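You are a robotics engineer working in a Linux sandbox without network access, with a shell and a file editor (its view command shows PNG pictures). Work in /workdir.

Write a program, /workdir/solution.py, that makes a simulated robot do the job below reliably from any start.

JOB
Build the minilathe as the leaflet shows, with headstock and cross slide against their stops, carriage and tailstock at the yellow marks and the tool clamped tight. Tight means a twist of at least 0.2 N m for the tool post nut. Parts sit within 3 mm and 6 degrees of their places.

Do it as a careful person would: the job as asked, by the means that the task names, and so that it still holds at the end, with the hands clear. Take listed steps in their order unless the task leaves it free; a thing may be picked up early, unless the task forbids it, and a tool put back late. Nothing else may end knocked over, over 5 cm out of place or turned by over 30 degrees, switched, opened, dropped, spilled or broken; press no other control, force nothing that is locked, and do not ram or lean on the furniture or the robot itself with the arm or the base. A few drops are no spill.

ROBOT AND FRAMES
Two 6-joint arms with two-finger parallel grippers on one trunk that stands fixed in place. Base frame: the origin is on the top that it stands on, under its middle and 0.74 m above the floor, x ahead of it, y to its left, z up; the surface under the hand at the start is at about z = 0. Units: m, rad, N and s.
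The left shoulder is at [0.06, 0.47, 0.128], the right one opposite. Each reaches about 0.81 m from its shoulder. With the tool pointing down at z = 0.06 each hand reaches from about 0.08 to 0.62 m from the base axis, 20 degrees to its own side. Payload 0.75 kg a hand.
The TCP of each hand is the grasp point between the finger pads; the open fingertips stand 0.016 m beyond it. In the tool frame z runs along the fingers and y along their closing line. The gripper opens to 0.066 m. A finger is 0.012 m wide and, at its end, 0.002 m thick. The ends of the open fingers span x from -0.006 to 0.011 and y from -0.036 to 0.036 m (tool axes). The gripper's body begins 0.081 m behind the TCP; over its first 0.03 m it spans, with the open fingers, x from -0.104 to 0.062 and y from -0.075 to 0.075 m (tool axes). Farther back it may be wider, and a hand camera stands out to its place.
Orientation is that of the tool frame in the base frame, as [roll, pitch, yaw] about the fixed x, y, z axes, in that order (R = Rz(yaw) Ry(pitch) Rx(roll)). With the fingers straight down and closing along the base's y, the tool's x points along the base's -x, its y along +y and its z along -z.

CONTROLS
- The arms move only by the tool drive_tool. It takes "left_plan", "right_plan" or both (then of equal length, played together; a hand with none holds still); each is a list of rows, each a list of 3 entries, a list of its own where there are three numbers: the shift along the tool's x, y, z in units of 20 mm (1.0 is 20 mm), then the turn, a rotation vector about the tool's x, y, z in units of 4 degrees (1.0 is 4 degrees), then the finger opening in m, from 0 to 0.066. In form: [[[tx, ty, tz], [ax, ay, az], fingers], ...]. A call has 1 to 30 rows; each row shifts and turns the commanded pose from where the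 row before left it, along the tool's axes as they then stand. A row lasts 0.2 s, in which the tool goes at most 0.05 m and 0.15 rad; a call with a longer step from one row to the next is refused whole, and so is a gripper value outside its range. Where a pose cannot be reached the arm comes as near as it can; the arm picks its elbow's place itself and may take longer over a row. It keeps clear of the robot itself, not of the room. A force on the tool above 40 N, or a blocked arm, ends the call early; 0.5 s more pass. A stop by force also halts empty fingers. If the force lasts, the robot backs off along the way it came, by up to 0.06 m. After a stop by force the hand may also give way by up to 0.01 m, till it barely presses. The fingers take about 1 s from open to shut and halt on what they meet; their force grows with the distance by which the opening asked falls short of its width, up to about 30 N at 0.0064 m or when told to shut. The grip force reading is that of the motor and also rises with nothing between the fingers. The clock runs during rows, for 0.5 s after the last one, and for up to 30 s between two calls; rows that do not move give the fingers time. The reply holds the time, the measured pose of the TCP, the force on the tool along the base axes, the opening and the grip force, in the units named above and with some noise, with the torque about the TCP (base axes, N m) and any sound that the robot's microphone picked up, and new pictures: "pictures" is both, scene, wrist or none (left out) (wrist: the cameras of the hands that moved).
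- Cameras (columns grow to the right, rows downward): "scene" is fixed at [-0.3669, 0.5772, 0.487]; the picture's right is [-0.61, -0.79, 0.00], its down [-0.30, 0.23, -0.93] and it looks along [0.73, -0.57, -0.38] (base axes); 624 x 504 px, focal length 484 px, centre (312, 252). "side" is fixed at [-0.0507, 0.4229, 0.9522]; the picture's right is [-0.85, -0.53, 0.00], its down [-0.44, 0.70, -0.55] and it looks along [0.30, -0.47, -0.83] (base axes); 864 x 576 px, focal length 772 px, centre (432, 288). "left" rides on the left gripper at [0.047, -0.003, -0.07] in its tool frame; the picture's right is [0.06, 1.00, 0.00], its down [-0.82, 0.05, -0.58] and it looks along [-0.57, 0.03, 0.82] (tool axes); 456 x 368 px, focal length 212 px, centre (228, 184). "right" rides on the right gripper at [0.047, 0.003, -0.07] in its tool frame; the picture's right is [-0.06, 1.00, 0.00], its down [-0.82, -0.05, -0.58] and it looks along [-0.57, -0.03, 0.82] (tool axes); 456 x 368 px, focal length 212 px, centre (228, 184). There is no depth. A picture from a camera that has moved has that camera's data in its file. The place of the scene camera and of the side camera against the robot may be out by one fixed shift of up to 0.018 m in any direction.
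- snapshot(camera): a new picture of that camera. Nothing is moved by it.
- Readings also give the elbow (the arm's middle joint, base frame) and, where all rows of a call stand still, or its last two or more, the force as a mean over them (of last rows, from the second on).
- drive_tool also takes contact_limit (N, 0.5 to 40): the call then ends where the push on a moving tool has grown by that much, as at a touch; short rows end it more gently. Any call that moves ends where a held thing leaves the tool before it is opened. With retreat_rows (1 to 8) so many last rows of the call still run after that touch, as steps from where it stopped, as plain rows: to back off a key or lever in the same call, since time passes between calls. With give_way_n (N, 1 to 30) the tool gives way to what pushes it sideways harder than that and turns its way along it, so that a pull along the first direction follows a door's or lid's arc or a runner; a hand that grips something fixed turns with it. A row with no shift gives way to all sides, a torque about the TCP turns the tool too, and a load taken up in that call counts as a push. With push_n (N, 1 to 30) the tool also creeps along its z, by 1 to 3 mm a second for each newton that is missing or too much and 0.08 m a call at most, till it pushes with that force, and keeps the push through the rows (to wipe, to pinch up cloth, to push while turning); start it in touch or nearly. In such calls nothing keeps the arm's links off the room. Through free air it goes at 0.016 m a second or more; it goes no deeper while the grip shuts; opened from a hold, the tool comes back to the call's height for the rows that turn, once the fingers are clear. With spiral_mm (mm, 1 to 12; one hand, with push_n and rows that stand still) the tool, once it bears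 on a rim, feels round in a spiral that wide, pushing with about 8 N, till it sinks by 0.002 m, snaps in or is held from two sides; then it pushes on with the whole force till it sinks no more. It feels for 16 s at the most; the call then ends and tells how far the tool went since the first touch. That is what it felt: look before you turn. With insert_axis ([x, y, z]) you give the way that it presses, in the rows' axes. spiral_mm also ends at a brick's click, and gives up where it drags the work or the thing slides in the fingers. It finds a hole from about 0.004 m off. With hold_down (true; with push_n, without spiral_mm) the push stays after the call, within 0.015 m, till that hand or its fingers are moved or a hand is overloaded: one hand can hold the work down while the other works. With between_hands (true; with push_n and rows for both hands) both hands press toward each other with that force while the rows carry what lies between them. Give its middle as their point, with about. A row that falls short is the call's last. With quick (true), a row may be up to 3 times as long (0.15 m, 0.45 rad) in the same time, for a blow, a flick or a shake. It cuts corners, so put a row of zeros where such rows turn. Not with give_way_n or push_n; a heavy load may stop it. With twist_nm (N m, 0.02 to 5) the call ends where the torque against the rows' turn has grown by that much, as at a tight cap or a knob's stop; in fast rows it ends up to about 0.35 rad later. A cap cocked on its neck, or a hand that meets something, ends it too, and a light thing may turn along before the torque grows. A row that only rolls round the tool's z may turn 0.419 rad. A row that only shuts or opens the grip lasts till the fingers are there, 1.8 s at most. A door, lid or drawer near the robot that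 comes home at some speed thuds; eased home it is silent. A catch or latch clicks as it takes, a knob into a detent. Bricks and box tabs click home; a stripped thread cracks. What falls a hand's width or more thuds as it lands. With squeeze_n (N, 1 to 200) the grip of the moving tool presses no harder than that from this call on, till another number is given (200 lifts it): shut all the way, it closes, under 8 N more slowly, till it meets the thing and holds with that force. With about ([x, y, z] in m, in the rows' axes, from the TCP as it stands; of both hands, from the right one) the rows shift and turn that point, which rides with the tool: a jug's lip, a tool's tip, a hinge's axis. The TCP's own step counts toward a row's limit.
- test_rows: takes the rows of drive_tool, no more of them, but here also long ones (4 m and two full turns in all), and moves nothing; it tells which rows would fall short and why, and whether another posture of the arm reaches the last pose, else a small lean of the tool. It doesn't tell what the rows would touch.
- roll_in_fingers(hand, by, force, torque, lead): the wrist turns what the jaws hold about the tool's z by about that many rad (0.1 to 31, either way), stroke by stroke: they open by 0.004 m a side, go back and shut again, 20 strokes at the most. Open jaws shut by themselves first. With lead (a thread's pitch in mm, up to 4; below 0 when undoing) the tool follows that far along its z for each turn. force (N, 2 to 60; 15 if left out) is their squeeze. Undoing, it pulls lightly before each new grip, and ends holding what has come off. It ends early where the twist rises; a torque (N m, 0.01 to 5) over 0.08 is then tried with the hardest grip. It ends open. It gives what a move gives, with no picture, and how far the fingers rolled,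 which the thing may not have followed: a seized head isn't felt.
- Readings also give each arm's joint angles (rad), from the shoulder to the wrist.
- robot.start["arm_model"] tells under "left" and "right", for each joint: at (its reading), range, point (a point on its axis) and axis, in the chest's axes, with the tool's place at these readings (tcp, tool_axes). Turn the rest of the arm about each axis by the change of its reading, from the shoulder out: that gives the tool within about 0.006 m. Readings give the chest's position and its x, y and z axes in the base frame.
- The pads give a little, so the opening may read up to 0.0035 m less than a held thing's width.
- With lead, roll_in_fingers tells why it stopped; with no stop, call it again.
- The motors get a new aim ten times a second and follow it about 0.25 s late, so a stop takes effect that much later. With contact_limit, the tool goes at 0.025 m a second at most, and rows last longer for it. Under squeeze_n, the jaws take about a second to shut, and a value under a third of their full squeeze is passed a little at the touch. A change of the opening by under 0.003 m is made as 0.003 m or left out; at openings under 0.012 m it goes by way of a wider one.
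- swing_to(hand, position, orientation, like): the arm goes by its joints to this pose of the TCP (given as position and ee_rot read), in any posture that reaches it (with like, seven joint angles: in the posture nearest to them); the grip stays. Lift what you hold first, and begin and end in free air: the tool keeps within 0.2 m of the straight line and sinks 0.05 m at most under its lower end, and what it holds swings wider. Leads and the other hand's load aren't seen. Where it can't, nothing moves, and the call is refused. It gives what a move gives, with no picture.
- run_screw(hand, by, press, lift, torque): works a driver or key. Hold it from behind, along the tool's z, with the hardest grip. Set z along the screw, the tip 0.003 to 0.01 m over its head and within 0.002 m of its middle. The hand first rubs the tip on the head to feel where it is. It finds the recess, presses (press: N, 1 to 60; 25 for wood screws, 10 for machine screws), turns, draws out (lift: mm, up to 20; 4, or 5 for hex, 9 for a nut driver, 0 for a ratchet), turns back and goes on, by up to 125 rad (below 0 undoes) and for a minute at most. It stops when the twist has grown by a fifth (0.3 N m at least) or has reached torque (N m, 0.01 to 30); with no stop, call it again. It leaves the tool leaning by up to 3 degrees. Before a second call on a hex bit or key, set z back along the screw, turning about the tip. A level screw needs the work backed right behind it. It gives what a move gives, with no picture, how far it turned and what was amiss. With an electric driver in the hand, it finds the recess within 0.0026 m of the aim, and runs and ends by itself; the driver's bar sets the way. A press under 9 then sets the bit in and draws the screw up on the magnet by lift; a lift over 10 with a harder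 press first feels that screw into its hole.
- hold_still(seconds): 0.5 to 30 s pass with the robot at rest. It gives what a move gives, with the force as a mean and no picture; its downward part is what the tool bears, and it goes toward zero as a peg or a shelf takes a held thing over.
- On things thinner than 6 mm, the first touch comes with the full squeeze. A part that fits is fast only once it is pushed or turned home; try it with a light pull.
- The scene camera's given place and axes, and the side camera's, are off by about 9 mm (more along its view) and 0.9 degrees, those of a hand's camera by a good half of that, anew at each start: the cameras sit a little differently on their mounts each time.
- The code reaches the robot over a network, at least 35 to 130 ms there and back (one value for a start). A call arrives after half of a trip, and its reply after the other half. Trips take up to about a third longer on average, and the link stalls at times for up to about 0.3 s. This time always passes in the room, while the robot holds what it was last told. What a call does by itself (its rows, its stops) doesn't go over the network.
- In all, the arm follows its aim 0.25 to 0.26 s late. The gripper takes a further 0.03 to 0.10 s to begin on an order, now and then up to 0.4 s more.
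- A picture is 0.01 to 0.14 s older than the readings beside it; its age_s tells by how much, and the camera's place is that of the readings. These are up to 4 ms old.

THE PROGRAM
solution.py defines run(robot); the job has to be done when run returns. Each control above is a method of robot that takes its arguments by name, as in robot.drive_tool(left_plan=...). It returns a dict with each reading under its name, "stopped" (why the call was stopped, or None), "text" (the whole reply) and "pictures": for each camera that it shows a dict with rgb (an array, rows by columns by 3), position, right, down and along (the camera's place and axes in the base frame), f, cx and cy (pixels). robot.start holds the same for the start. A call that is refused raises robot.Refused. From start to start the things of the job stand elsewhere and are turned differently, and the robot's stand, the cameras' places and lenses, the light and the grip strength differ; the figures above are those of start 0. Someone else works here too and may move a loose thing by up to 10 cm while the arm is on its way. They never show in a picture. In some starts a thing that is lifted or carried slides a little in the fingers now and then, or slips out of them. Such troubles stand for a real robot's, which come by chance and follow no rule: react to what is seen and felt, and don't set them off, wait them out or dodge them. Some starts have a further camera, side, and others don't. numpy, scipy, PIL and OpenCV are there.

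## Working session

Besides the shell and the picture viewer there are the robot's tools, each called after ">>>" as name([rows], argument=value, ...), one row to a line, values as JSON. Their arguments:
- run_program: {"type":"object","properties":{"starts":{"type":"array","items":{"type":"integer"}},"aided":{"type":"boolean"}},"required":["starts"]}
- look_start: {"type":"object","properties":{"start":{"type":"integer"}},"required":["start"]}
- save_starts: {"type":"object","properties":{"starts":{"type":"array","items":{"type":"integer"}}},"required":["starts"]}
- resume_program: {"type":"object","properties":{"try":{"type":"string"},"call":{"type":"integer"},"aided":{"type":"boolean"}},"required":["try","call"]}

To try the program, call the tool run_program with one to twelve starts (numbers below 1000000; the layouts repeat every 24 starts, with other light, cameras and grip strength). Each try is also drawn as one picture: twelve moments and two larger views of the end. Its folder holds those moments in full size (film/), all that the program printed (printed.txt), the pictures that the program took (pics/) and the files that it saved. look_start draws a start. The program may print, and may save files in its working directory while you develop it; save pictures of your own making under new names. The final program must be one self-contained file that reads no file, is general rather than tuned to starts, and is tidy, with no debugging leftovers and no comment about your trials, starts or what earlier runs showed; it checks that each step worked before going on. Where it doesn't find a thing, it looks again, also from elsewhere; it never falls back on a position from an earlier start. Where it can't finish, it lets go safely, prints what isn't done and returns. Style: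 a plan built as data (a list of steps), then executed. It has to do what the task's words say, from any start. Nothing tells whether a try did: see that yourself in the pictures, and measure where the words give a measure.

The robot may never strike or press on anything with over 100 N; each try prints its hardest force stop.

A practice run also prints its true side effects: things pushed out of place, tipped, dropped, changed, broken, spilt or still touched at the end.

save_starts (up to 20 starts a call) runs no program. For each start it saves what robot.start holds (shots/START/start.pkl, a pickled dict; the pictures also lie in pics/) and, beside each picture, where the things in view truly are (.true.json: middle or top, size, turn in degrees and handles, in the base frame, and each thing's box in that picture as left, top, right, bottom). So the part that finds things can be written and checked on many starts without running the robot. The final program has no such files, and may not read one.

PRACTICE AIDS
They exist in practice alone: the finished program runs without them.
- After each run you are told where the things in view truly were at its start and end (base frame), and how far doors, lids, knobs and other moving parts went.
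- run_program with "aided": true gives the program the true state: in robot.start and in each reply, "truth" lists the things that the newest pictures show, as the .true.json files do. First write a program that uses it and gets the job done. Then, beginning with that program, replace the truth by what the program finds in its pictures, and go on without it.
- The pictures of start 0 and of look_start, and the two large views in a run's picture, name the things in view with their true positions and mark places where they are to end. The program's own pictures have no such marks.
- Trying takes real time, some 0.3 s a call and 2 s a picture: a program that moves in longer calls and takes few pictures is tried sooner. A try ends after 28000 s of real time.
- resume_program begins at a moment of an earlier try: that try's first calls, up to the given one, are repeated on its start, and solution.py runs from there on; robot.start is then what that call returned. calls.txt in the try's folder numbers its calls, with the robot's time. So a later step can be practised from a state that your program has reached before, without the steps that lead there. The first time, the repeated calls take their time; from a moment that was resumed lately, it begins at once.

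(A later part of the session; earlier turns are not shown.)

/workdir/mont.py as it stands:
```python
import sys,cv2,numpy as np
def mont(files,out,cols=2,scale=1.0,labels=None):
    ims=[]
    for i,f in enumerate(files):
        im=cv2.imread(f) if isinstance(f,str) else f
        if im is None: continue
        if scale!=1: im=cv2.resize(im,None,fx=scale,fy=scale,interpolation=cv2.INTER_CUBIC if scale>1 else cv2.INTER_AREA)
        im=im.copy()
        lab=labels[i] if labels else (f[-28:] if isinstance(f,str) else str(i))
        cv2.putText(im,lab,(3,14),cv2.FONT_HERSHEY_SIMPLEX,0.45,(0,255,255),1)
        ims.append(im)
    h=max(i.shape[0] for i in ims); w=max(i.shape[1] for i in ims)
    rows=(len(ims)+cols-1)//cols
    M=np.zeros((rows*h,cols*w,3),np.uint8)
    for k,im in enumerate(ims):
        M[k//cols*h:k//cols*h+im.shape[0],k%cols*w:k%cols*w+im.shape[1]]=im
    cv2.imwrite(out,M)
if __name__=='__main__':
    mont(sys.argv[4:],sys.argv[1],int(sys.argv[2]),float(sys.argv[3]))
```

```bash
cd /workdir && cat src/f_find.py
```

```text
from src.e_calib import *  # dev


# ---------------------------------------------------------------- finding shapes by their colours

LOOK_LOW, LOOK_STEP, LOOK_LEVELS = np.array([-3.2, -4, -4.4]), 0.16, (29, 56, 52)
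OUTSIDE = len(MATERIALS)
PATTERNED = MATERIAL["unknown"], MATERIAL["paper"], MATERIAL["label"]
RANDOM = np.random.default_rng(0)


def look_table():
    """Log likelihood of each kind of pixel under each material, and lastly under the best of the parts' materials."""
    looks = np.moveaxis(np.indices(LOOK_LEVELS), 0, -1).reshape(-1, 3) * LOOK_STEP + LOOK_LOW
    rows = [np.add.outer(np.log([1 - busy, busy]),
                         -np.log(spread).sum() - 3 * np.log1p((((looks - mean) / spread) ** 2).sum(1) / 3)).ravel()
            for _, mean, spread, busy in MATERIALS.values()]
    return np.maximum(np.array(rows + [np.max(rows[MATERIAL["metal"]:], 0)], np.float32), -4)


LOOKS = look_table()


def pixel_kinds(picture):
    """For each pixel, its column in LOOKS."""
    light = np.log(cv2.GaussianBlur(picture.rgb / picture.arm.white, (0, 0), 0.65) + 0.04)
    red, green, blue = cv2.split(light)
    grey = (red + green + blue) / 3
    looks = (grey, np.arcsinh(10 * (red - green)), np.arcsinh(10 * (blue - green)))
    levels = [np.rint((look - low) / LOOK_STEP).astype(np.int32) for look, low in zip(looks, LOOK_LOW)]
    soft = cv2.GaussianBlur(light, (0, 0), 0.5)
    slope = np.sqrt((cv2.Sobel(soft, -1, 1, 0) ** 2 + cv2.Sobel(soft, -1, 0, 1) ** 2).mean(2)) / 8
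    smooth = slope < 0.016 + 0.004 * np.exp(-grey)
    _, areas, stats, _ = cv2.connectedComponentsWithStats(smooth.astype(np.uint8), connectivity=4)
    large = (stats[:, 4] > (55 * picture.f / picture.T[2, 3]) ** 2)[areas] & smooth
    busy = cv2.dilate(large.astype(np.uint8), np.ones((3, 3))) == 0
    return np.ravel_multi_index([busy, *levels], (2, *LOOK_LEVELS), mode="clip").astype(np.int32)


def even_points(count):
    """Points in the unit square of which any first few are evenly spread."""
    return (0.5 + np.outer(np.arange(count), (0.7548776662, 0.5698402910))) % 1


def sphere_points(count):
    height, angle = 1 - (2 * np.arange(count) + 1) / count, np.arange(count) * 2.399963
    return np.c_[np.sqrt(1 - height ** 2)[:, None] * np.c_[np.cos(angle), np.sin(angle)], height]


VIEWS = sphere_points(120)


@cache
def templates(shape, count=256):
    """For each of VIEWS: points spread over what is seen of a shape and round it, their materials, and their area."""
    rim, distance = np.clip(0.3 * shape.radius, 5, 16), 300 + 3 * shape.radius
    points, materials, areas = [], [], []
    for view in VIEWS:
        axes = np.linalg.svd(view[None])[2][1:]
        flat = (shape.corners - shape.centre) @ axes.T
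        low, size = 1.1 * flat.min(0) - rim, 1.1 * np.ptp(flat, axis=0) + 2 * rim
        places = low + size * even_points(2 * count)
        eye, rays = shape.centre + distance * view, unit(places @ axes - distance * view)
        reach, _, material = shape.cast(eye, rays)
        hit = np.isfinite(reach)
        if not hit.any():
            reach[0], hit[0] = distance, True
        apart, nearest = cKDTree(places[hit]).query(places)
        used = np.flatnonzero(hit | ((apart > 0.4 * rim) & (apart < 1.2 * rim)))
        chosen = np.resize(used, count)
        points.append(eye + rays[chosen] * reach[hit][nearest[chosen], None])
        materials.append(np.where(hit, material, OUTSIDE)[chosen])
        areas.append(size.prod() * len(used) / len(places))
    return np.array(points, np.float32), np.array(materials), np.array(areas)


@dataclass(eq=False)
class Find:
    thing: Thing
    evidence: float
    support: float

    def __lt__(self, other):
        return self.evidence < other.evidence


class Search:
    """Looks in pictures for what the known things leave unexplained."""

    def __init__(self, pictures, known):
        self.pictures, self.known = pictures, []
        self.kinds = np.array([pixel_kinds(p) for p in pictures])
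        self.explained = LOOKS[[MATERIAL["table"], MATERIAL["unknown"]]].max(0)[self.kinds]
        self.depth = np.array([p.usable * np.float32(1e4) for p in pictures])
        self.cameras = np.array([p.T for p in pictures])
        self.lenses = np.array([np.r_[np.c_[p.f * np.eye(2), p.centre + 0.5], [Z]] @ inv(p.T)[:3] for p in pictures])
        for thing in known:
            self.explain(thing)

    def explain(self, thing):
        self.known.append(thing)
        for n, picture in enumerate(self.pictures):
            pixels, depth = picture.project(apply(thing.T, thing.shape.corners))
            limit = self.kinds.shape[:0:-1]
            (left, top), (right, bottom) = np.clip([pixels.min(0) - 7, pixels.max(0) + 8], 0, limit).astype(int) // 2 * 2
            if right == left or bottom == top or depth.max() < 0:
                continue
            window = np.s_[n, top:bottom, left:right]
            grid = np.dstack(np.meshgrid(np.arange(left, right, 2), np.arange(top, bottom, 2))) + 0.5
            rays, T = picture.rays(grid.reshape(-1, 2)), inv(thing.T)
            reach, _, material = thing.shape.cast(apply(T, picture.T[:3, 3]), rays @ T[:3, :3].T)
            depth, material = (a.reshape(grid.shape[:2]).repeat(2, 0).repeat(2, 1) for a in (reach * (rays @ picture.T[:3, 2]), material))
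            front = depth < self.depth[window]
            shaded = cv2.dilate(front.astype(np.uint8), np.ones((15, 15))) > 0
            table = LOOKS[MATERIAL["table"]][self.kinds[window][shaded] % np.prod(LOOK_LEVELS)]
            self.explained[window][shaded] = np.maximum(self.explained[window][shaded], table - 0.5)
            self.depth[window][front], self.explained[window][front] = depth[front], -3
            for m in np.unique(material[front]):
                near = cv2.dilate((front & (material == m)).astype(np.uint8), np.ones((5, 5))) > 0
                likelihood = 9 if m in PATTERNED else LOOKS[m][self.kinds[window][near]] + 1
                self.explained[window][near] = np.maximum(self.explained[window][near], likelihood)

    def gains(self, view, image, materials):
        """By how much materials at points, given as homogeneous pixels, would explain a picture better; and if it shows them."""
        height, width = self.kinds.shape[1:]
        depth = np.maximum(image[..., 2], 1)
        at = (np.clip(image[..., 1] / depth, 0, height - 1).astype(np.int32) * width
              + np.clip(image[..., 0] / depth, 0, width - 1).astype(np.int32))
        shown = (depth < self.depth[view].take(at) + 8) & (depth > 20)
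        gain = LOOKS.take(materials * LOOKS.shape[1] + self.kinds[view].take(at)) - self.explained[view].take(at)
        return np.clip(gain, -2.5, 2.5) * shown, shown

    def views_of(self, spot, count):
        """The numbers of the pictures that show a spot best."""
        around = np.c_[spot + 25 * VIEWS[::10], np.ones(12)]
        worth = [self.gains(n, around @ lens.T, 0)[1].mean() ** 2 / max(lens[2] @ np.r_[spot, 1], 1) for n, lens in enumerate(self.lenses)]
        return [n for n in np.argsort(worth)[::-1][:count] if worth[n] > 0]

    def score(self, shape, poses, views, count=64):
        """How much better a shape at each of the poses would explain the pictures, in pixels."""
        points, materials, areas = templates(shape)
        total, centres = np.zeros(len(poses)), apply(poses, shape.centre)
        for view in views:
            toward = ((self.cameras[view, :3, 3] - centres)[:, None] @ poses[:, :3, :3])[:, 0]
            side = (toward @ VIEWS.T).argmax(1)
            lens = (self.lenses[view] @ poses).astype(np.float32)
            material = materials[side, :count]
            gain = self.gains(view, points[side, :count] @ transposed(lens[..., :3]) + lens[:, None, :, 3], material)[0]
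            gain = np.where(material == OUTSIDE, -0.6 * np.maximum(gain, 0), gain)
            total += gain.mean(1) * areas[side] * (self.pictures[view].f / norm(toward)) ** 2
        return total

    def climb(self, shape, poses, views, spread, kept=8, rounds=12, brood=20):
        """Improves the best few different poses by trial and error. Returns them, best first, and their scores."""
        def rate(trials, count):
            lowest = (trials[:, 2, :3] @ shape.corners[::3].T).min(1) + trials[:, 2, 3]
            score = self.score(shape, trials, views, count)
            return score - np.abs(score) * (np.maximum(-2 - lowest, 0) + np.maximum(lowest - 26, 0)) / 20

        poses = distinct(shape, poses[np.argsort(-rate(poses, 32))[:40 * kept]], kept) @ pose(shape.centre)
        weights = np.log(brood / 4 + 0.5) - np.log(np.arange(1, brood // 4 + 1))
        for size in np.geomspace(1, 0.15, rounds):
            steps = RANDOM.normal(size=(len(poses), brood // 2, 6)) * spread * size
            steps = np.concatenate([steps, -steps], 1)
            scores = rate(nudge(poses[:, None], steps).reshape(-1, 4, 4) @ pose(-shape.centre), 64).reshape(-1, brood)
            best = np.take_along_axis(steps, np.argsort(-scores)[:, :len(weights), None], 1)
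            poses = nudge(poses, weights @ best / weights.sum())
        poses = poses @ pose(-shape.centre)
        scores = rate(poses, 256)
        return poses[np.argsort(-scores)], np.sort(scores)[::-1]

    def spots(self, low, high, count):
        """The places between two corners where the pictures agree that something unexplained lies."""
        grid = np.stack(np.meshgrid(np.arange(low[0], high[0], 5), np.arange(low[1], high[1], 5), (7, 19, 33), [1]), -1)[..., 0, :]
        total, seen = np.sum([self.gains(n, (grid @ lens.T).astype(np.float32), OUTSIDE) for n, lens in enumerate(self.lenses)], 0)
        heat = cv2.GaussianBlur((total - 2.5) / (seen + 1), (0, 0), 1.2)
        top = heat.max(2)
        rows, columns = np.nonzero((top == cv2.dilate(top, np.ones((9, 9)))) & (top > -1.6))
        best = np.argsort(-top[rows, columns])[:count]
        rows, columns = rows[best], columns[best]
        return grid[rows, columns, heat[rows, columns].argmax(1), :3].astype(float)

    def polish(self, name, T, views, widths=(2, 1.2, 0.8), spread=six(5, 10)):
        """A thing fitted to its edges from a rough pose, with the evidence for it."""
        shape = SHAPES[name]
        thing = Thing(name, shape, T)
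        near = [t for t in self.known if t.shape.distance(apply(inv(t.T), [thing.middle])) < shape.radius + 60]
        found = fit(thing, [self.pictures[n] for n in views], near, widths, spread)
        length, borne = np.sum([(e.trust.sum(), e.trust.sum() * e.support()) for e in found] + [(5, 0)], 0)
        evidence = self.score(shape, thing.T[None], views, 256)[0] / 10 + 3 * (borne - 0.45 * length)
        doubt = 0.04 * np.clip(np.abs(clearance(near, apply(thing.T, shape.corners)).min()) - 2, 0, 10) + 0.03 * (thing.T[2, 2] < 0.8)
        return Find(thing, evidence - abs(evidence) * doubt, borne / length)


def distinct(shape, poses, count, apart=0.35):
    """The first few poses that differ from one another."""
    probes = apply(poses, shape.centre + shape.radius * np.array([Z, -Z] if shape.round else [X, Y, Z, -X, -Y, -Z]))
    chosen, free = [], np.ones(len(poses), bool)
    while free.any() and len(chosen) < count:
        chosen.append(free.argmax())
        free &= norm(probes - probes[chosen[-1]]).mean(1) > apart * shape.radius
    return poses[chosen]


def level_poses(xs, ys, yaws):
    return np.array([shift(x, y) for x, y in product(xs, ys)])[:, None] @ turn(Z, yaws)


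def find_room(search):
    """Places the room by where the table's colour gives way to the walls', ahead and to the right."""
    def wall(points):
        points = np.insert(points, [2, 2], (0, 1), -1)
        gains = sum(search.gains(n, points @ lens.T, MATERIAL["wall"])[0] for n, lens in enumerate(search.lenses))
        return np.cumsum(gains.sum(1)).argmin()

    out, along = np.arange(500, 850, 2.0), np.linspace(200, 560, 60)
    grid = np.stack(np.meshgrid(out, along, indexing="ij"), -1)
    return Thing("room", ROOM, shift(out[wall(grid * (1, -1))], -out[wall(grid[..., ::-1] * (1, -1))]))


def find_fixture(search, name, xs, ys, yaw):
    """Finds something large that stands level, within ranges of place and turn."""
    shape, views = SHAPES[name], range(len(search.pictures))
    poses = level_poses(np.arange(*xs, 20), np.arange(*ys, 20), np.arange(-yaw, yaw + 1, min(yaw, 12))).reshape(-1, 4, 4)
    best = search.climb(shape, poses, views, six((10, 10, 0), (0, 0, min(yaw / 3, 5))), kept=3)[0][0]
    trials = [best @ twin for twin in (shift(), turn(Z, 180) if yaw == 180 else shift(0, 25), shift(0, -25))]
    return max(search.polish(name, T, views, (8, 5, 3, 1.5), six((20, 20, 0.01), (0.01, 0.01, 3))) for T in trials)


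SIDE_UP = [turn(X, degrees) for degrees in (0, 90, 180, 270)] + [turn(Y, 90), turn(Y, -90)]
BOX_TURNS = np.array([turn(Z, degrees) @ up for up in SIDE_UP for degrees in (0, 90, 180, 270)])


def resting_poses(shape, spot, ground, count=600):
    """Poses in which a part might lie at a spot: upright, on any other side, or propped up."""
    sides = BOX_TURNS[RANDOM.integers(24, size=count) % RANDOM.choice((4, 24), count)]
    lean = RANDOM.normal(size=(count, 3)) * RANDOM.choice((0, 16 * DEG), (count, 1))
    poses = pose(R=rot(lean)) @ turn(Z, RANDOM.uniform(0, 90, count)) @ sides @ pose(-shape.centre)
    lowest = apply(poses, shape.corners[::3])[..., 2].min(1)
    aside = RANDOM.normal(size=(count, 2)) * shape.radius / 2.5 * RANDOM.random((count, 1))
    return moved(poses, np.c_[spot[:2] + aside, ground + RANDOM.uniform(-1, 8, count) - lowest])


def improve(search, name, body, views, rounds=4):
    """The likeliest pose of a part whose body fills about the same room as at a given pose, whichever way round."""
    shape, best = SHAPES[name], Find(None, -np.inf, 0)
    for attempt in range(rounds):
        twins = body @ BOX_TURNS @ pose(-shape.body)
        trials = list(distinct(shape, twins[np.argsort(-search.score(shape, twins, views, 128))], 8))
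        if attempt:
            shaken = stepped(body, RANDOM.normal(size=(10, 6)) * six(5, 0 if shape.round else 18)) @ pose(-shape.body)
            trials = trials[:4] + list(shaken)
        finds = sorted(search.polish(name, T, views[:4], (4, 2, 1.2)) for T in trials)
        before, best = best, max(best, *(search.polish(name, find.thing.T, views) for find in finds[-3:]))
        body = best.thing.T @ pose(shape.body)
        if best.support > CLEAR_SUPPORT or (attempt and best.evidence < 1.03 * before.evidence):
            break
    return best


def identify(search, spot, names):
    """The parts that might lie at a spot, each in its likeliest pose."""
    views = search.views_of(spot, 8)
    ground = min(200 - cast(search.known, np.r_[spot[:2], 200], -Z[None])[0][0], 12)
    poses = {name: resting_poses(SHAPES[name], spot, ground) for name in names}
    scores = {name: search.score(SHAPES[name], poses[name][:300], views[:5], 32).max() for name in names}
    best = Find(None, -np.inf, 0)
    for attempt in range(3):
        for name in sorted(names, key=scores.get, reverse=True)[:3]:
            shape = SHAPES[name]
            trials = resting_poses(shape, spot, ground, 1500) if attempt else poses[name]
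            if scores[name] >= min(0.5 * max(scores.values()), *sorted(scores.values())[-1:]):
                climbed = search.climb(shape, trials, views, six(2 + shape.radius / 8, 12))[0]
                best = max(best, *(search.polish(name, T, views, (3, 1.6, 0.9)) for T in distinct(shape, climbed, 2)))
        if best.support > CLEAR_SUPPORT or best.evidence < LEAST_EVIDENCE:
            break
    finds = rivals(search, best.thing, names, views) if best.evidence > 0 else []
    DEBUG.append((spot, {f.thing.name: round(f.evidence) for f in [best] + finds}))  # dev
    return [find for find in finds if find.evidence > LEAST_EVIDENCE]


def rivals(search, thing, names, views):
    """The best pose of a roughly placed thing, and of each named part that looks like it."""
    finds = [improve(search, thing.name, thing.T @ pose(thing.shape.body), views)]
    for name in sorted(set(names) & set(LOOK_ALIKE) - {thing.name}) if thing.name in LOOK_ALIKE else ():
        best = max(finds).thing
        finds.append(improve(search, name, best.T @ pose(best.shape.body), views, 1 if max(finds).support > CLEAR_SUPPORT else 3))
    return finds


def share_out(places, names):
    """Given the finds at each of several places, gives each named part the place that makes most sense in all."""
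    table = [[max((f for f in finds if f.thing.name == name), default=Find(None, 0, 0)) for finds in places] for name in names]
    rows, columns = linear_sum_assignment([[find.evidence for find in row] for row in table], maximize=True)
    return [table[row][column] for row, column in zip(rows, columns) if table[row][column].thing]


def find_parts(search, names, spots):
    """Goes through the spots till each named part has been seen clearly. Returns the finds at each place."""
    places, wanted = [], set(names)
    for spot in spots:
        if wanted and clearance([max(finds).thing for finds in places], spot[None], False) > 14:
            finds = identify(search, spot, sorted(wanted | (set(names) & set(LOOK_ALIKE) if wanted & set(LOOK_ALIKE) else set())))
            if finds:
                places.append(finds)
                search.explain(max(finds).thing)
                seen = [find.thing.name for find in share_out(places, names) if find.support > FAIR_SUPPORT]
                wanted = {name for name in names if seen.count(name) < names.count(name)}
    return places


LEAST_EVIDENCE, FAIR_SUPPORT, CLEAR_SUPPORT = 60, 0.55, 0.72
LOOK_ALIKE = ("headstock", "tailstock", "motor")
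DEBUG = []  # dev
```

```bash
cd /workdir && cat src/h_plan.py; cat exp10.py; cat dv.py; cat t31.py
```

```text
from src.g_world import *  # dev


# ---------------------------------------------------------------- keeping clear

def skin(solids, spacing):
    """Points spread over the surfaces of solids."""
    points = []
    for solid in solids:
        first, second = np.split(solid.corners, 2)
        for ring in np.linspace(first, second, int(norm(second - first).max() / spacing) + 2):
            for a, b in zip(ring, np.roll(ring, 1, 0)):
                points += list(np.linspace(a, b, int(norm(b - a) / spacing) + 1, endpoint=False))
        points += [(corner + end.mean(0)) / 2 for end in (first, second) for corner in end]
    points = np.array(points)
    return points[np.unique(np.rint(points / (0.2 * spacing)), axis=0, return_index=True)[1]]


FINGER_SKIN, HAND_SKIN = skin(fingers(0.02)[::2], 10), skin(HAND + fingers(OPEN)[1::2], 26)
FINGER_CORNERS, HAND_CORNERS = Shape(*fingers(0.02)[::2]).corners, Shape(*HAND).corners
AMPLE = 30.0


@cache
def part_skin(shape):
    return skin(shape.solids, 12)


def opened(points, opening):
    """Points on the shut fingers, at an opening."""
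    return points + np.outer(np.sign(points[:, 1]), Y) * opening / 2


def hand_skin(opening):
    """Points on the hand in the tool's frame, and the margin that each one keeps."""
    tips = opened(FINGER_SKIN, opening)
    return np.r_[tips, HAND_SKIN], np.r_[(FINGERTIP[2] - tips[:, 2]) / 30, np.full(len(HAND_SKIN), 5)]


def room(things, points, margins=0.0, table=True):
    """For each set of points: the least gap between balls round them and the things, up to AMPLE."""
    flat, margins = points.reshape(-1, 3), np.broadcast_to(margins, points.shape[:-1]).ravel()
    bottom = flat[:, 2] - margins
    least = np.minimum(bottom, AMPLE) if table else np.full(len(flat), AMPLE)
    low, high = flat.min(0) - margins.max() - AMPLE, flat.max(0) + margins.max() + AMPLE
    for thing in things:
        T = thing.T
        corners = apply(T, thing.shape.corners)
        first, last = corners.min(0), corners.max(0)
        if np.all((last > low) & (first < high)):
            near = np.flatnonzero(bottom < last[2] + AMPLE)
            near = near[np.maximum(first - flat[near], flat[near] - last).max(1) - margins[near] < least[near]]
            least[near] = np.minimum(least[near], thing.shape.distance(apply(inv(T), flat[near])) - margins[near])
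    return least.reshape(points.shape[:-1]).min(-1)


def arm_room(arm, q, opening, things, held=None):
    """The least gap between the things and an arm, with what it holds, in each of several postures."""
    _, joints, axes = arm.frames(q)
    shoulder, elbow, wrist = np.moveaxis(joints[:, 1:4], 1, 0)
    bend = shoulder + (rot(-UPPER_ARM[0] / UPPER_ARM[2] * axes[:, 1]) @ (elbow - shoulder)[..., None])[..., 0]
    links = np.moveaxis(np.r_[np.linspace(shoulder, bend, 7)[4:], np.linspace(elbow, wrist, 8)], 0, 1)
    points, margins = hand_skin(opening)
    if held:
        points = np.r_[points, apply(arm.eye() @ held.local, part_skin(held.shape))]
        margins = np.pad(margins, (0, len(points) - len(margins)))
    return room(things, np.concatenate([links, apply(arm.tool(q), points)], 1), np.r_[np.linspace(52, 40, 11), margins])


def duration(arm, first, second):
    """Roughly how many rows an arm takes from one posture to another."""
    change = np.abs(second - first)
    return np.maximum(norm(change * (450, 450, 350, 150, 200, 0)) / 42, norm(change) / 0.14)


def route(arm, goal, things, held=None):
    """Closely spaced postures that lead an arm clear of the things to a goal, and the room at each; or None."""
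    start, tight = arm.q, np.inf
    between = np.array([start, (start + goal) / 2, goal])
    raised = arm.solve(moved(arm.tool(between)[:, None], np.outer((25, 60, 120, 200), Z))).reshape(-1, 6)
    leant = (between[:, None] + np.array([(0, -15, 0, 0, 0, 0), (0, -20, -15, 0, 25, 0)]) * DEG).reshape(-1, 6)
    for scattered in (0, 40):
        tried = np.linspace(start, goal, scattered) + RANDOM.normal(size=(scattered, 6)) * 20 * DEG - np.array([0, 15, 0, 0, 0, 0]) * DEG
        nodes = np.r_[raised[np.isfinite(raised[:, 0])], leant, tried, [arm.parked]]
        nodes = np.r_[[start, goal], np.clip(nodes, JOINT_LOW, JOINT_HIGH)]
        gaps = arm_room(arm, nodes, arm.fingers, things, held)
        tight = min(4, gaps[:2].min() - 1)
        nodes = nodes[(gaps > 10) | (np.arange(len(nodes)) < 2)]
        costs, legs = duration(arm, nodes[:, None], nodes) + 1, {}
        for _ in range(150):
            lengths, before = shortest_path(costs, indices=0, return_predecessors=True)
            if not np.isfinite(lengths[1]):
                break
            pairs = [(before[1], 1)]
            while pairs[0][0]:
                pairs.insert(0, (before[pairs[0][0]], pairs[0][0]))
            fresh = [pair for pair in pairs if pair not in legs]
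            if not fresh:
                return tuple(np.concatenate(part) for part in zip(*map(legs.get, pairs)))
            for i, j in fresh:
                postures = np.linspace(nodes[i], nodes[j], int(2 * costs[i, j]) + 1)[1:]
                gaps = arm_room(arm, postures, arm.fingers, things, held)
                legs[i, j] = postures, gaps
                costs[i, j] += (((AMPLE - gaps) / 12) ** 2).sum() if gaps.min() > tight else np.inf
    return None


def viewpoint(arm, spot, distance, things, earlier):
    """A posture from which the camera has a free view of a spot between the fingers, unlike earlier views; or None."""
    leans = [turn(rot(Z * way * DEG) @ X, tilt) for tilt in (18, 36) for way in range(0, 360, 45)] + [shift()]
    tools = pose(spot) @ np.array(leans)[:, None] @ turn(Z, np.arange(0, 360, 30)) @ turn(Y, 180) @ shift(5, 0, -distance)
    q = arm.solve(tools.reshape(-1, 4, 4))
    q = q[np.isfinite(q[:, 0])]
    eyes = arm.camera(q)[:, :3, 3]
    sights = unit(eyes - spot)
    novelty = np.min([norm(sights - unit(eye - spot)) for eye in earlier] + [np.full(len(q), 1.3)], 0)
    around = spot + 15 * VIEWS[::15]
    for n in np.argsort(strain(q) + duration(arm, arm.q, q) / 25 - 6 * novelty + 4 * np.abs(sights[:, 2] - 0.7))[:60]:
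        others = [thing for thing in things if norm(thing.middle - spot) > 20]
        free = cast(others, eyes[n], unit(around - eyes[n]))[0] > norm(around - eyes[n]) - 30
        if free.mean() > 0.8 and arm_room(arm, q[n:n + 1], OPEN, things)[0] > 14:
            return q[n]
    return None


# ---------------------------------------------------------------- choosing grips

STAND_OFF, LIFT, PICK_GAP, RELEASE_GAP, REGRIP_COST = 40, 30, 5, 3, 6


@dataclass(eq=False)
class Grip:
    """The tool's pose in a part's frame."""
    T: np.ndarray
    width: float
    cost: float = 0


@dataclass
class Place:
    """The poses through which a held part comes to rest, or backwards, through which it's taken away."""
    path: np.ndarray
    gap: float
    cost: float = 0
    kind: str = "rest"


@cache
def grips(name):
    """All the ways to grip a part without touching it elsewhere."""
    shape, found = SHAPES[name], []
    for rank, (axis, width, middle, depths) in enumerate(PINCHES[name]):
        for side, depth in product(SIDES, depths):
            other = np.roll(axis, 1)
            poses = (pose(middle, np.c_[np.cross(side * axis, other), side * axis, other]) @ turn(Y, np.arange(0, 360, 15))
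                     @ shift(0 if name == "nut" else -2.5, 0, depth - FINGERTIP[2]))
            points, margins = hand_skin(width + 2 * RELEASE_GAP)
            clear = room([Thing(name, shape, shift())], apply(poses, points), margins, table=False) > 0.5
            found += [Grip(T, width, rank + 0.7 * (depth < depths[0])) for T in poses[clear]]
    return found


def symmetries(name):
    """The turns that leave a part as it is."""
    shape = SHAPES[name]
    turns = turn(Z, np.arange(0, 360, 15 if shape.round else 180 if name == "stop" else 360))
    return np.r_[turns, turns @ pose(2 * shape.centre) @ turn(X, 180)] if name == "ring" else turns


def from_above(T, height=LIFT):
    return moved(T, np.outer((height, height / 3, 0), Z))


def rests(part, things, ups):
    """Places where a part can be set down on the free table with one of some axes up."""
    places, spots = [], np.c_[even_points(260) * (440, 760) + (90, -440), np.full(260, 6)]
    free = clearance(things, spots, table=False)
    for rank, up in enumerate(ups):
        T = next(T for T in BOX_TURNS if (T[:3, :3] @ up)[2] > 0.9) @ pose(-part.shape.centre)
        corners = apply(T, part.shape.corners)
        spare = free - norm(corners[:, :2]).max()
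        chosen = np.flatnonzero(spare > 10)[:60]
        for n, yaw in product(chosen, np.arange(0, 360, 30)):
            rest = shift(*spots[n, :2], -corners[:, 2].min()) @ turn(Z, yaw + 7 * n) @ T
            places.append(Place(from_above(rest), PICK_GAP, 0.7 * rank + 8 / spare[n]))
    return places


def strain(q):
    """A cost for joints near the ends of their ranges."""
    return 2 * np.exp(-np.minimum(q - JOINT_LOW, JOINT_HIGH - q) / (7 * DEG)).sum(-1)


def rough_costs(arms, places, choices):
    """For each place, and each arm with each grip: a lower bound of the cost of holding the part there."""
    tools = np.array([place.path[-1] for place in places])[:, None] @ np.array([grip.T for grip in choices])
    corners = np.array([np.r_[HAND_CORNERS, opened(FINGER_CORNERS, grip.width + 2 * RELEASE_GAP)] for grip in choices])
    above = np.einsum("pgi,gci->pgc", tools[..., 2, :3], corners, optimize=True).min(-1) + tools[..., 2, 3] > 0.5
    costs = np.full((len(arms),) + above.shape, np.inf)
    for arm, cost in zip(arms, costs):
        stretch = norm(apply(tools, -WRIST_TO_TCP * Z) - arm.shoulder) / (norm(UPPER_ARM) + FOREARM)
        near = above & (stretch < 1)
        cost[near] = (np.nan_to_num(strain(arm.solve(tools[near], exact=False)), nan=np.inf)
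                      + 3.5 * (1 + tools[near][:, 2, 2]) + 2 * stretch[near] ** 6)
    return np.hstack(costs + [grip.cost for grip in choices]) + [[place.cost] for place in places]


def further_cost(arm, grip, place, things):
    """What a place costs beyond the rough cost, for tight room and strain all along its path and the empty hand's."""
    tools = place.path @ grip.T
    tools = np.r_[tools, tools[-1] @ pose(np.outer((0, 0.2, 0.5, 1), -STAND_OFF * Z))]
    q = arm.solve(tools)
    if not np.abs(np.diff(q, axis=0)).max() < 25 * DEG or (place.kind == "screw" and tools[-1, 2, 2] > -0.995):
        return np.inf
    count = len(place.path)
    least = min(arm_room(arm, q[:count], grip.width, things).min(), arm_room(arm, q[count:], grip.width + 2 * place.gap, things).min())
    return strain(q).max() - strain(q[count - 1]) + 4 / least if least > 0.4 else np.inf


def cheapest(picks, seats, stops):
    """Rows and columns of the cheapest way from a pick to a seat in cost tables, with up to two stops to change grip."""
    values = [seats.min(0)]
    for _ in range(2 if len(stops) else 0):
        onward = (stops + values[-1]).min(1)[:, None]
        values.append(np.minimum(values[0], REGRIP_COST + (stops + onward).min(0)))
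    totals = picks.min(0) + values[-1]
    column = totals.argmin()
    chain = [(picks[:, column].argmin(), column)]
    while values.pop()[column] < seats[:, column].min():
        onward = stops + values[-1]
        row = (stops[:, column] + onward.min(1)).argmin()
        chain += [(len(picks) + len(seats) + row, column), (len(picks) + len(seats) + row, onward[row].argmin())]
        column = chain[-1][1]
    return chain + [(len(picks) + seats[:, column].argmin(), column)], totals.min()


@dataclass
class Move:
    """One arm takes a part at one place and brings it to another."""
    arm: Arm
    grip: Grip
    source: Place
    target: Place
    cost: float


def plan_move(arms, part, sources, targets, things, holding=None):
    """The first move of the cheapest way to bring a part to one of the targets, or None. Holding is an arm and its grip."""
    choices = grips(part.name) + ([holding[1]] if holding else [])
    places, ends = sources + targets, [len(sources), len(sources) + len(targets)]
    costs, checked, best = rough_costs(arms, places, choices), set(), None
    holds = list(product(arms, choices))
    if holding:
        costs[:ends[0]] = np.inf
        costs[0, holds.index(holding)] = 0
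        checked.add((0, holds.index(holding)))
    for ups in ([], RESTS[part.name][:1], RESTS[part.name][1:]):
        if ups and sources[0].kind != "slot":
            more = rests(part, things, ups)
            rough = rough_costs(arms, more, choices)
            useful = np.flatnonzero(np.isfinite(rough).any(1))
            places, costs = places + [more[row] for row in useful], np.r_[costs, rough[useful]]
        for patience in np.arange(0.3, 25, 0.03):
            chain, bound = cheapest(*np.split(costs, ends))
            if bound == np.inf or (best and best.cost < bound + patience):
                break
            for row, column in chain:
                if (row, column) not in checked and bound < np.inf:
                    extra = further_cost(*holds[column], places[row], things)
                    costs[row, column], bound = costs[row, column] + extra, bound + extra
                    checked.add((row, column))
            if bound < (best.cost if best else np.inf):
                best = Move(*holds[chain[0][1]], places[chain[0][0]], places[chain[1][0]], bound)
        STATS.append(round(patience / .03))  # dev
        if best and best.cost < REGRIP_COST * (4 if ups else 2):
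            break
    return best


STATS = []  # dev

def run(robot):
    import traceback
    rig=Rig(robot)
    try: rig.explore()
    except Exception: traceback.print_exc()
    rig.note('cpu',time.process_time())
    pickle.dump(dict(log=rig.log,start={k:v for k,v in robot.start.items() if k!='pictures'},white={a.name:a.white for a in rig.arms},things=[(t.name,t.T) for t in rig.world.things]),open('log.pkl','wb'))
# dev helpers
import pickle,time,glob,json
from src.g_world import *
from mont import mont
np.set_printoptions(precision=2,suppress=True,linewidth=170)
def load(s,run=None):
    f=sorted(glob.glob(f'runs/01[45]_start{s}/log.pkl'))[-1]
    st,L=pickle.load(open(f,'rb'));A={h:Arm(h,st) for h in('left','right')};P=[]
    for r in L: a=A[r['hand']];a.read(r);P.append(HandPicture(a,r['pictures'][a.name]))
    return st,list(A.values()),P
NAME={'lathe bed':'bed','headstock':'headstock','tailstock':'tailstock','spindle gear':'gear','motor unit':'motor','gear guard':'guard','lathe chuck':'chuck','carriage':'carriage','cross slide':'slide','tool post':'post','turning tool':'tool','clamp ring':'ring','tail centre':'centre','end stop':'stop','handwheel':'wheel'}
def truth(s):
    seen={}
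    for f in glob.glob(f'shots/{s}/pics/*.true.json'):
        for t in json.load(open(f))['things']: seen[(t['name'],tuple(t['centre']))]=t
    return [(NAME.get(t['name'],t['name']),np.array(t['centre'])*1000,t['yaw'],t['tilt']) for t in seen.values()]
STARTS=(0,1,2,3,4,5,6,7,8,10,13,17)
def draw(p,things,S=2,c=None,half=None):
    im=cv2.resize((255*(p.rgb[...,::-1]/255)**0.65).astype(np.uint8),None,fx=S,fy=S,interpolation=cv2.INTER_CUBIC)
    vis=[t for t in things if p.may_show(t)]
    for t in vis:
        e=Edges(p,t,vis,3,spacing=2)
        if not len(e): continue
        d,w=e.match(e.now()[1],0.7)
        for u,ww in zip(e.pixels,w/e.trust): cv2.circle(im,tuple(np.rint((u+0.5)*S-0.5).astype(int).tolist()),int(S>2),(0,255,0) if ww>0.35 else (255,0,255),-1)
    if c is not None:
        u,d=p.project(np.array(c,float));u=((u+.5)*S).astype(int);h=int(half*p.f/d*S);M=np.array([[1,0,h-u[0]],[0,1,h-u[1]]],float);im=cv2.warpAffine(im,M,(2*h,2*h))
    return im[::-1,::-1].copy()
def ortho(P,z=8,S=.8):
    g=np.dstack(np.meshgrid(np.arange(520,-720,-1/S),np.arange(800,-60,-1/S)))[...,::-1];pts=np.dstack([g,np.full(g.shape[:2],z)]).reshape(-1,3);acc=W=0
    for p in P:
        u,d=p.project(pts);w=(p.shows(u)*(d>0)*np.abs(unit(p.T[:3,3]-pts)[:,2])**16).reshape(g.shape[:2])[...,None]
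        acc=acc+w*cv2.remap(p.rgb,u.reshape(g.shape).astype('f4'),None,cv2.INTER_LINEAR)/p.arm.white*130;W=W+w
    return np.clip(acc/(W+1e-30),0,255).astype('u1')[...,::-1].copy(),lambda q:np.rint(np.stack([(520-q[...,1])*S,(800-q[...,0])*S],-1)).astype('i4')
def outline(im,to,things,col=(0,255,255)):
    for t in things:
        for s in t.shape.solids: cv2.polylines(im,[cv2.convexHull(to(apply(t.T,s.corners)))],True,col)
def prepared(s):
    import os
    f=f'/tmp/prep{s}.pkl'
    if not os.path.exists(f):
        st,A,P=load(s);sp=calibrate(A,P)
        pickle.dump((A,P,sp),open(f,'wb'))
    return pickle.load(open(f,'rb'))
# offline planning of the whole job on a surveyed layout
from dv import *
from src.i_steps import *
import sys
def scene(s):
    A,P,W=pickle.load(open(f'/tmp/w{s}.pkl','rb'))
    things=[Thing(t.name,SHAPES.get(t.name,t.shape),t.T) for t in W.things]+[Thing(k,SHAPES[k],T) for k,T in pickle.load(open(f'/tmp/found{s}.pkl','rb'))]
    return A,things
def tilt(T): return np.degrees(np.arccos(-T[2,2]))
if __name__=='__main__':
  for s in map(int,sys.argv[1:]):
    A,things=scene(s);msg=f'{s}:';t0=time.time();STATS.clear()
    for st in PLAN:
        onto=[t for t in things if t.name==st.onto][0];part=min((t for t in things if t.name==st.part and not t.carrier),key=lambda t:t.middle[1]);oth=[t for t in things if t is not part];msg+=f' {st.part[:4]}[';start=None
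        for k in range(5):
            src=[Place(from_above(part.T@S),PICK_GAP) for S in symmetries(part.name)] if start is None else [Place(part.T[None],PICK_GAP,0,'slot')]
            tg=seat_places(st,onto,start)
            if k==0:
                near=[(room([t],apply(tg[0].path,part_skin(part.shape)),table=False).min(),t.name) for t in oth if t.name in PINCHES and not t.carrier];b=[n for d,n in near if d<4]
                if b: msg+=f'BLOCK{b}'
            m=plan_move(A,part,src,tg,oth)
            if m is None: msg+='FAIL';break
            msg+=f'{m.arm.name[0].upper()}{tilt(m.source.path[-1]@m.grip.T):.0f}>{tilt(m.target.path[-1]@m.grip.T):.0f}'+(f'c{m.cost:.0f}' if m.cost>9 else '')+' '
            part.local=m.target.path[-1]
            if m.target.kind!='rest':
                start=norm(part.middle-apply(onto.T@st.seat,part.shape.centre))
                if start<1: break
        part.carrier=onto;part.local=st.seat;msg=msg.rstrip()+']'
    print(msg,f'{time.time()-t0:.0f}s',sum(STATS),max(STATS),flush=True)
```

```bash
cd /workdir
ls; ls start0/pics; ls runs; cat build.py; cat runs/015_start7/printed.txt | cut -c1-260; ls v | head -80 | tr '\n' ' '
```

```text
ba.py
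ba0.pkl
ba1.pkl
body.py
both.sh
build.py
cal0.py
crops.py
devlib.py
dm.py
dv.py
exlib.py
exp1.py
exp10.py
exp2.py
exp3.py
exp4.py
exp5.py
exp6.py
exp7.py
exp8.py
exp9.py
log0.pkl
log1.pkl
mont.py
old
pics
runs
shots
solution.py
src
start0
t1.py
t10.py
t11.py
t12.py
t13.py
t14.py
t15.py
t16.py
t17.py
t18.py
t19.py
t2.py
t20.py
t21.py
t22.py
t23.py
t24.py
t25.py
t26.py
t27.py
t28.py
t29.py
t3.py
t30.py
t31.py
t4.py
t5.py
t6.py
t7.py
t8.py
t9.py
tr.py
v
000_left.json
000_left.png
000_right.json
000_right.png
000_scene.json
000_scene.png
000_side.json
000_side.png
002_start1
004_start0
005_start0
005_start20
006_start0
007_start1
007_start3
007_start9
008_start0
009_start0
010_start0
011_start0
012_start2
013_start2
014_start0
014_start1
014_start10
014_start13
014_start17
014_start2
014_start3
014_start4
014_start5
014_start6
014_start7
014_start8
015_start7
015_start9
import sys,re,glob
# python3 build.py [final] extra.py ... : concatenates src + extras into solution.py; 'final' drops lines ending '# dev'
final='final' in sys.argv
files=sorted(glob.glob('src/[a-z]_*.py'))+[a for a in sys.argv[1:] if a!='final']
out=''.join(l for f in files for l in open(f) if not l.startswith('from src.') and not(final and l.rstrip().endswith('# dev')))
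out=re.sub(r'\n{4,}','\n\n\n',out);out=re.sub(r'\n{3,}(    def )',r'\n\n\1',out).rstrip()+'\n'
open('solution.py','w').write(out)
   131 c34 p28 missing ['headstock', 'motor', 'carriage', 'slide', 'post', 'ring', 'nut', 'tailstock', 'stop']
   131 c34 p28 rough [[('carriage', 2597, np.float64(0.82))], [('motor', 3176, np.float64(0.87)), ('headstock', 1094, np.float64(0.67)), ('tailstock', 1266, np.float64(0.55))], [('post', 968, np.float64(0.76))], [('slide', 2914, np.float64(0.83))], [('headstoc
   177 c37 p31 close slide [166.61  92.61  26.34] 3 [('slide', 4021, np.float64(0.83), array([-0.,  0.,  1.]))]
   193 c40 p34 close motor [192.66 288.94  24.84] 3 [('motor', 7026, np.float64(0.87), array([0.27, 0.  , 0.96])), ('headstock', 1523, np.float64(0.44), array([-0.27, -0.01,  0.96])), ('tailstock', 2540, np.float64(0.4), array([ 0.96, -0.02, -0.27]))]
   208 c43 p35 close stop [ 233.91 -598.52   21.33] 1 [('stop', 1253, np.float64(0.82), array([ 0.01, -0.01,  1.  ]))]
   222 c46 p38 close headstock [ 373.53 -587.6    19.01] 3 [('headstock', -1548, np.float64(0.31), array([0.46, 0.66, 0.59])), ('motor', -1613, np.float64(0.27), array([ 0.63,  0.67, -0.4 ])), ('tailstock', -1230, np.float64(0.26), array([0.17, 0.86, 0.47]))]
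   244 c49 p41 close ring [ 571.03 -480.55    2.21] 3 [('ring', 128, np.float64(0.71), array([-0.  ,  0.01, -1.  ])), ('ring', 103, np.float64(0.0), array([ 0.02, -0.  , -1.  ]))]
   263 c53 p44 close headstock [ 429.44 -425.51   49.39] 3 [('headstock', 4014, np.float64(0.71), array([0., 0., 1.])), ('motor', 1694, np.float64(0.57), array([ 0.03,  0.01, -1.  ])), ('tailstock', 3236, np.float64(0.52), array([-0.08, -0.  ,  1.  ])), ('head
   298 c57 p47 close carriage [ 237.54 -353.52   28.8 ] 3 [('carriage', 4851, np.float64(0.78), array([-0.  ,  0.02,  1.  ]))]
   320 c61 p50 close post [ 499.93 -310.61    4.2 ] 3 [('post', 2667, np.float64(0.8), array([-0.  , -0.01,  1.  ]))]
   333 c64 p53 close nut [ 484.1  -216.3    18.23] 3 [('nut', 1292, np.float64(0.85), array([0.02, 0.  , 1.  ]))]
   333 c64 p53 cpu 77.658657223
a.png b.png m.png s1a.png 
```

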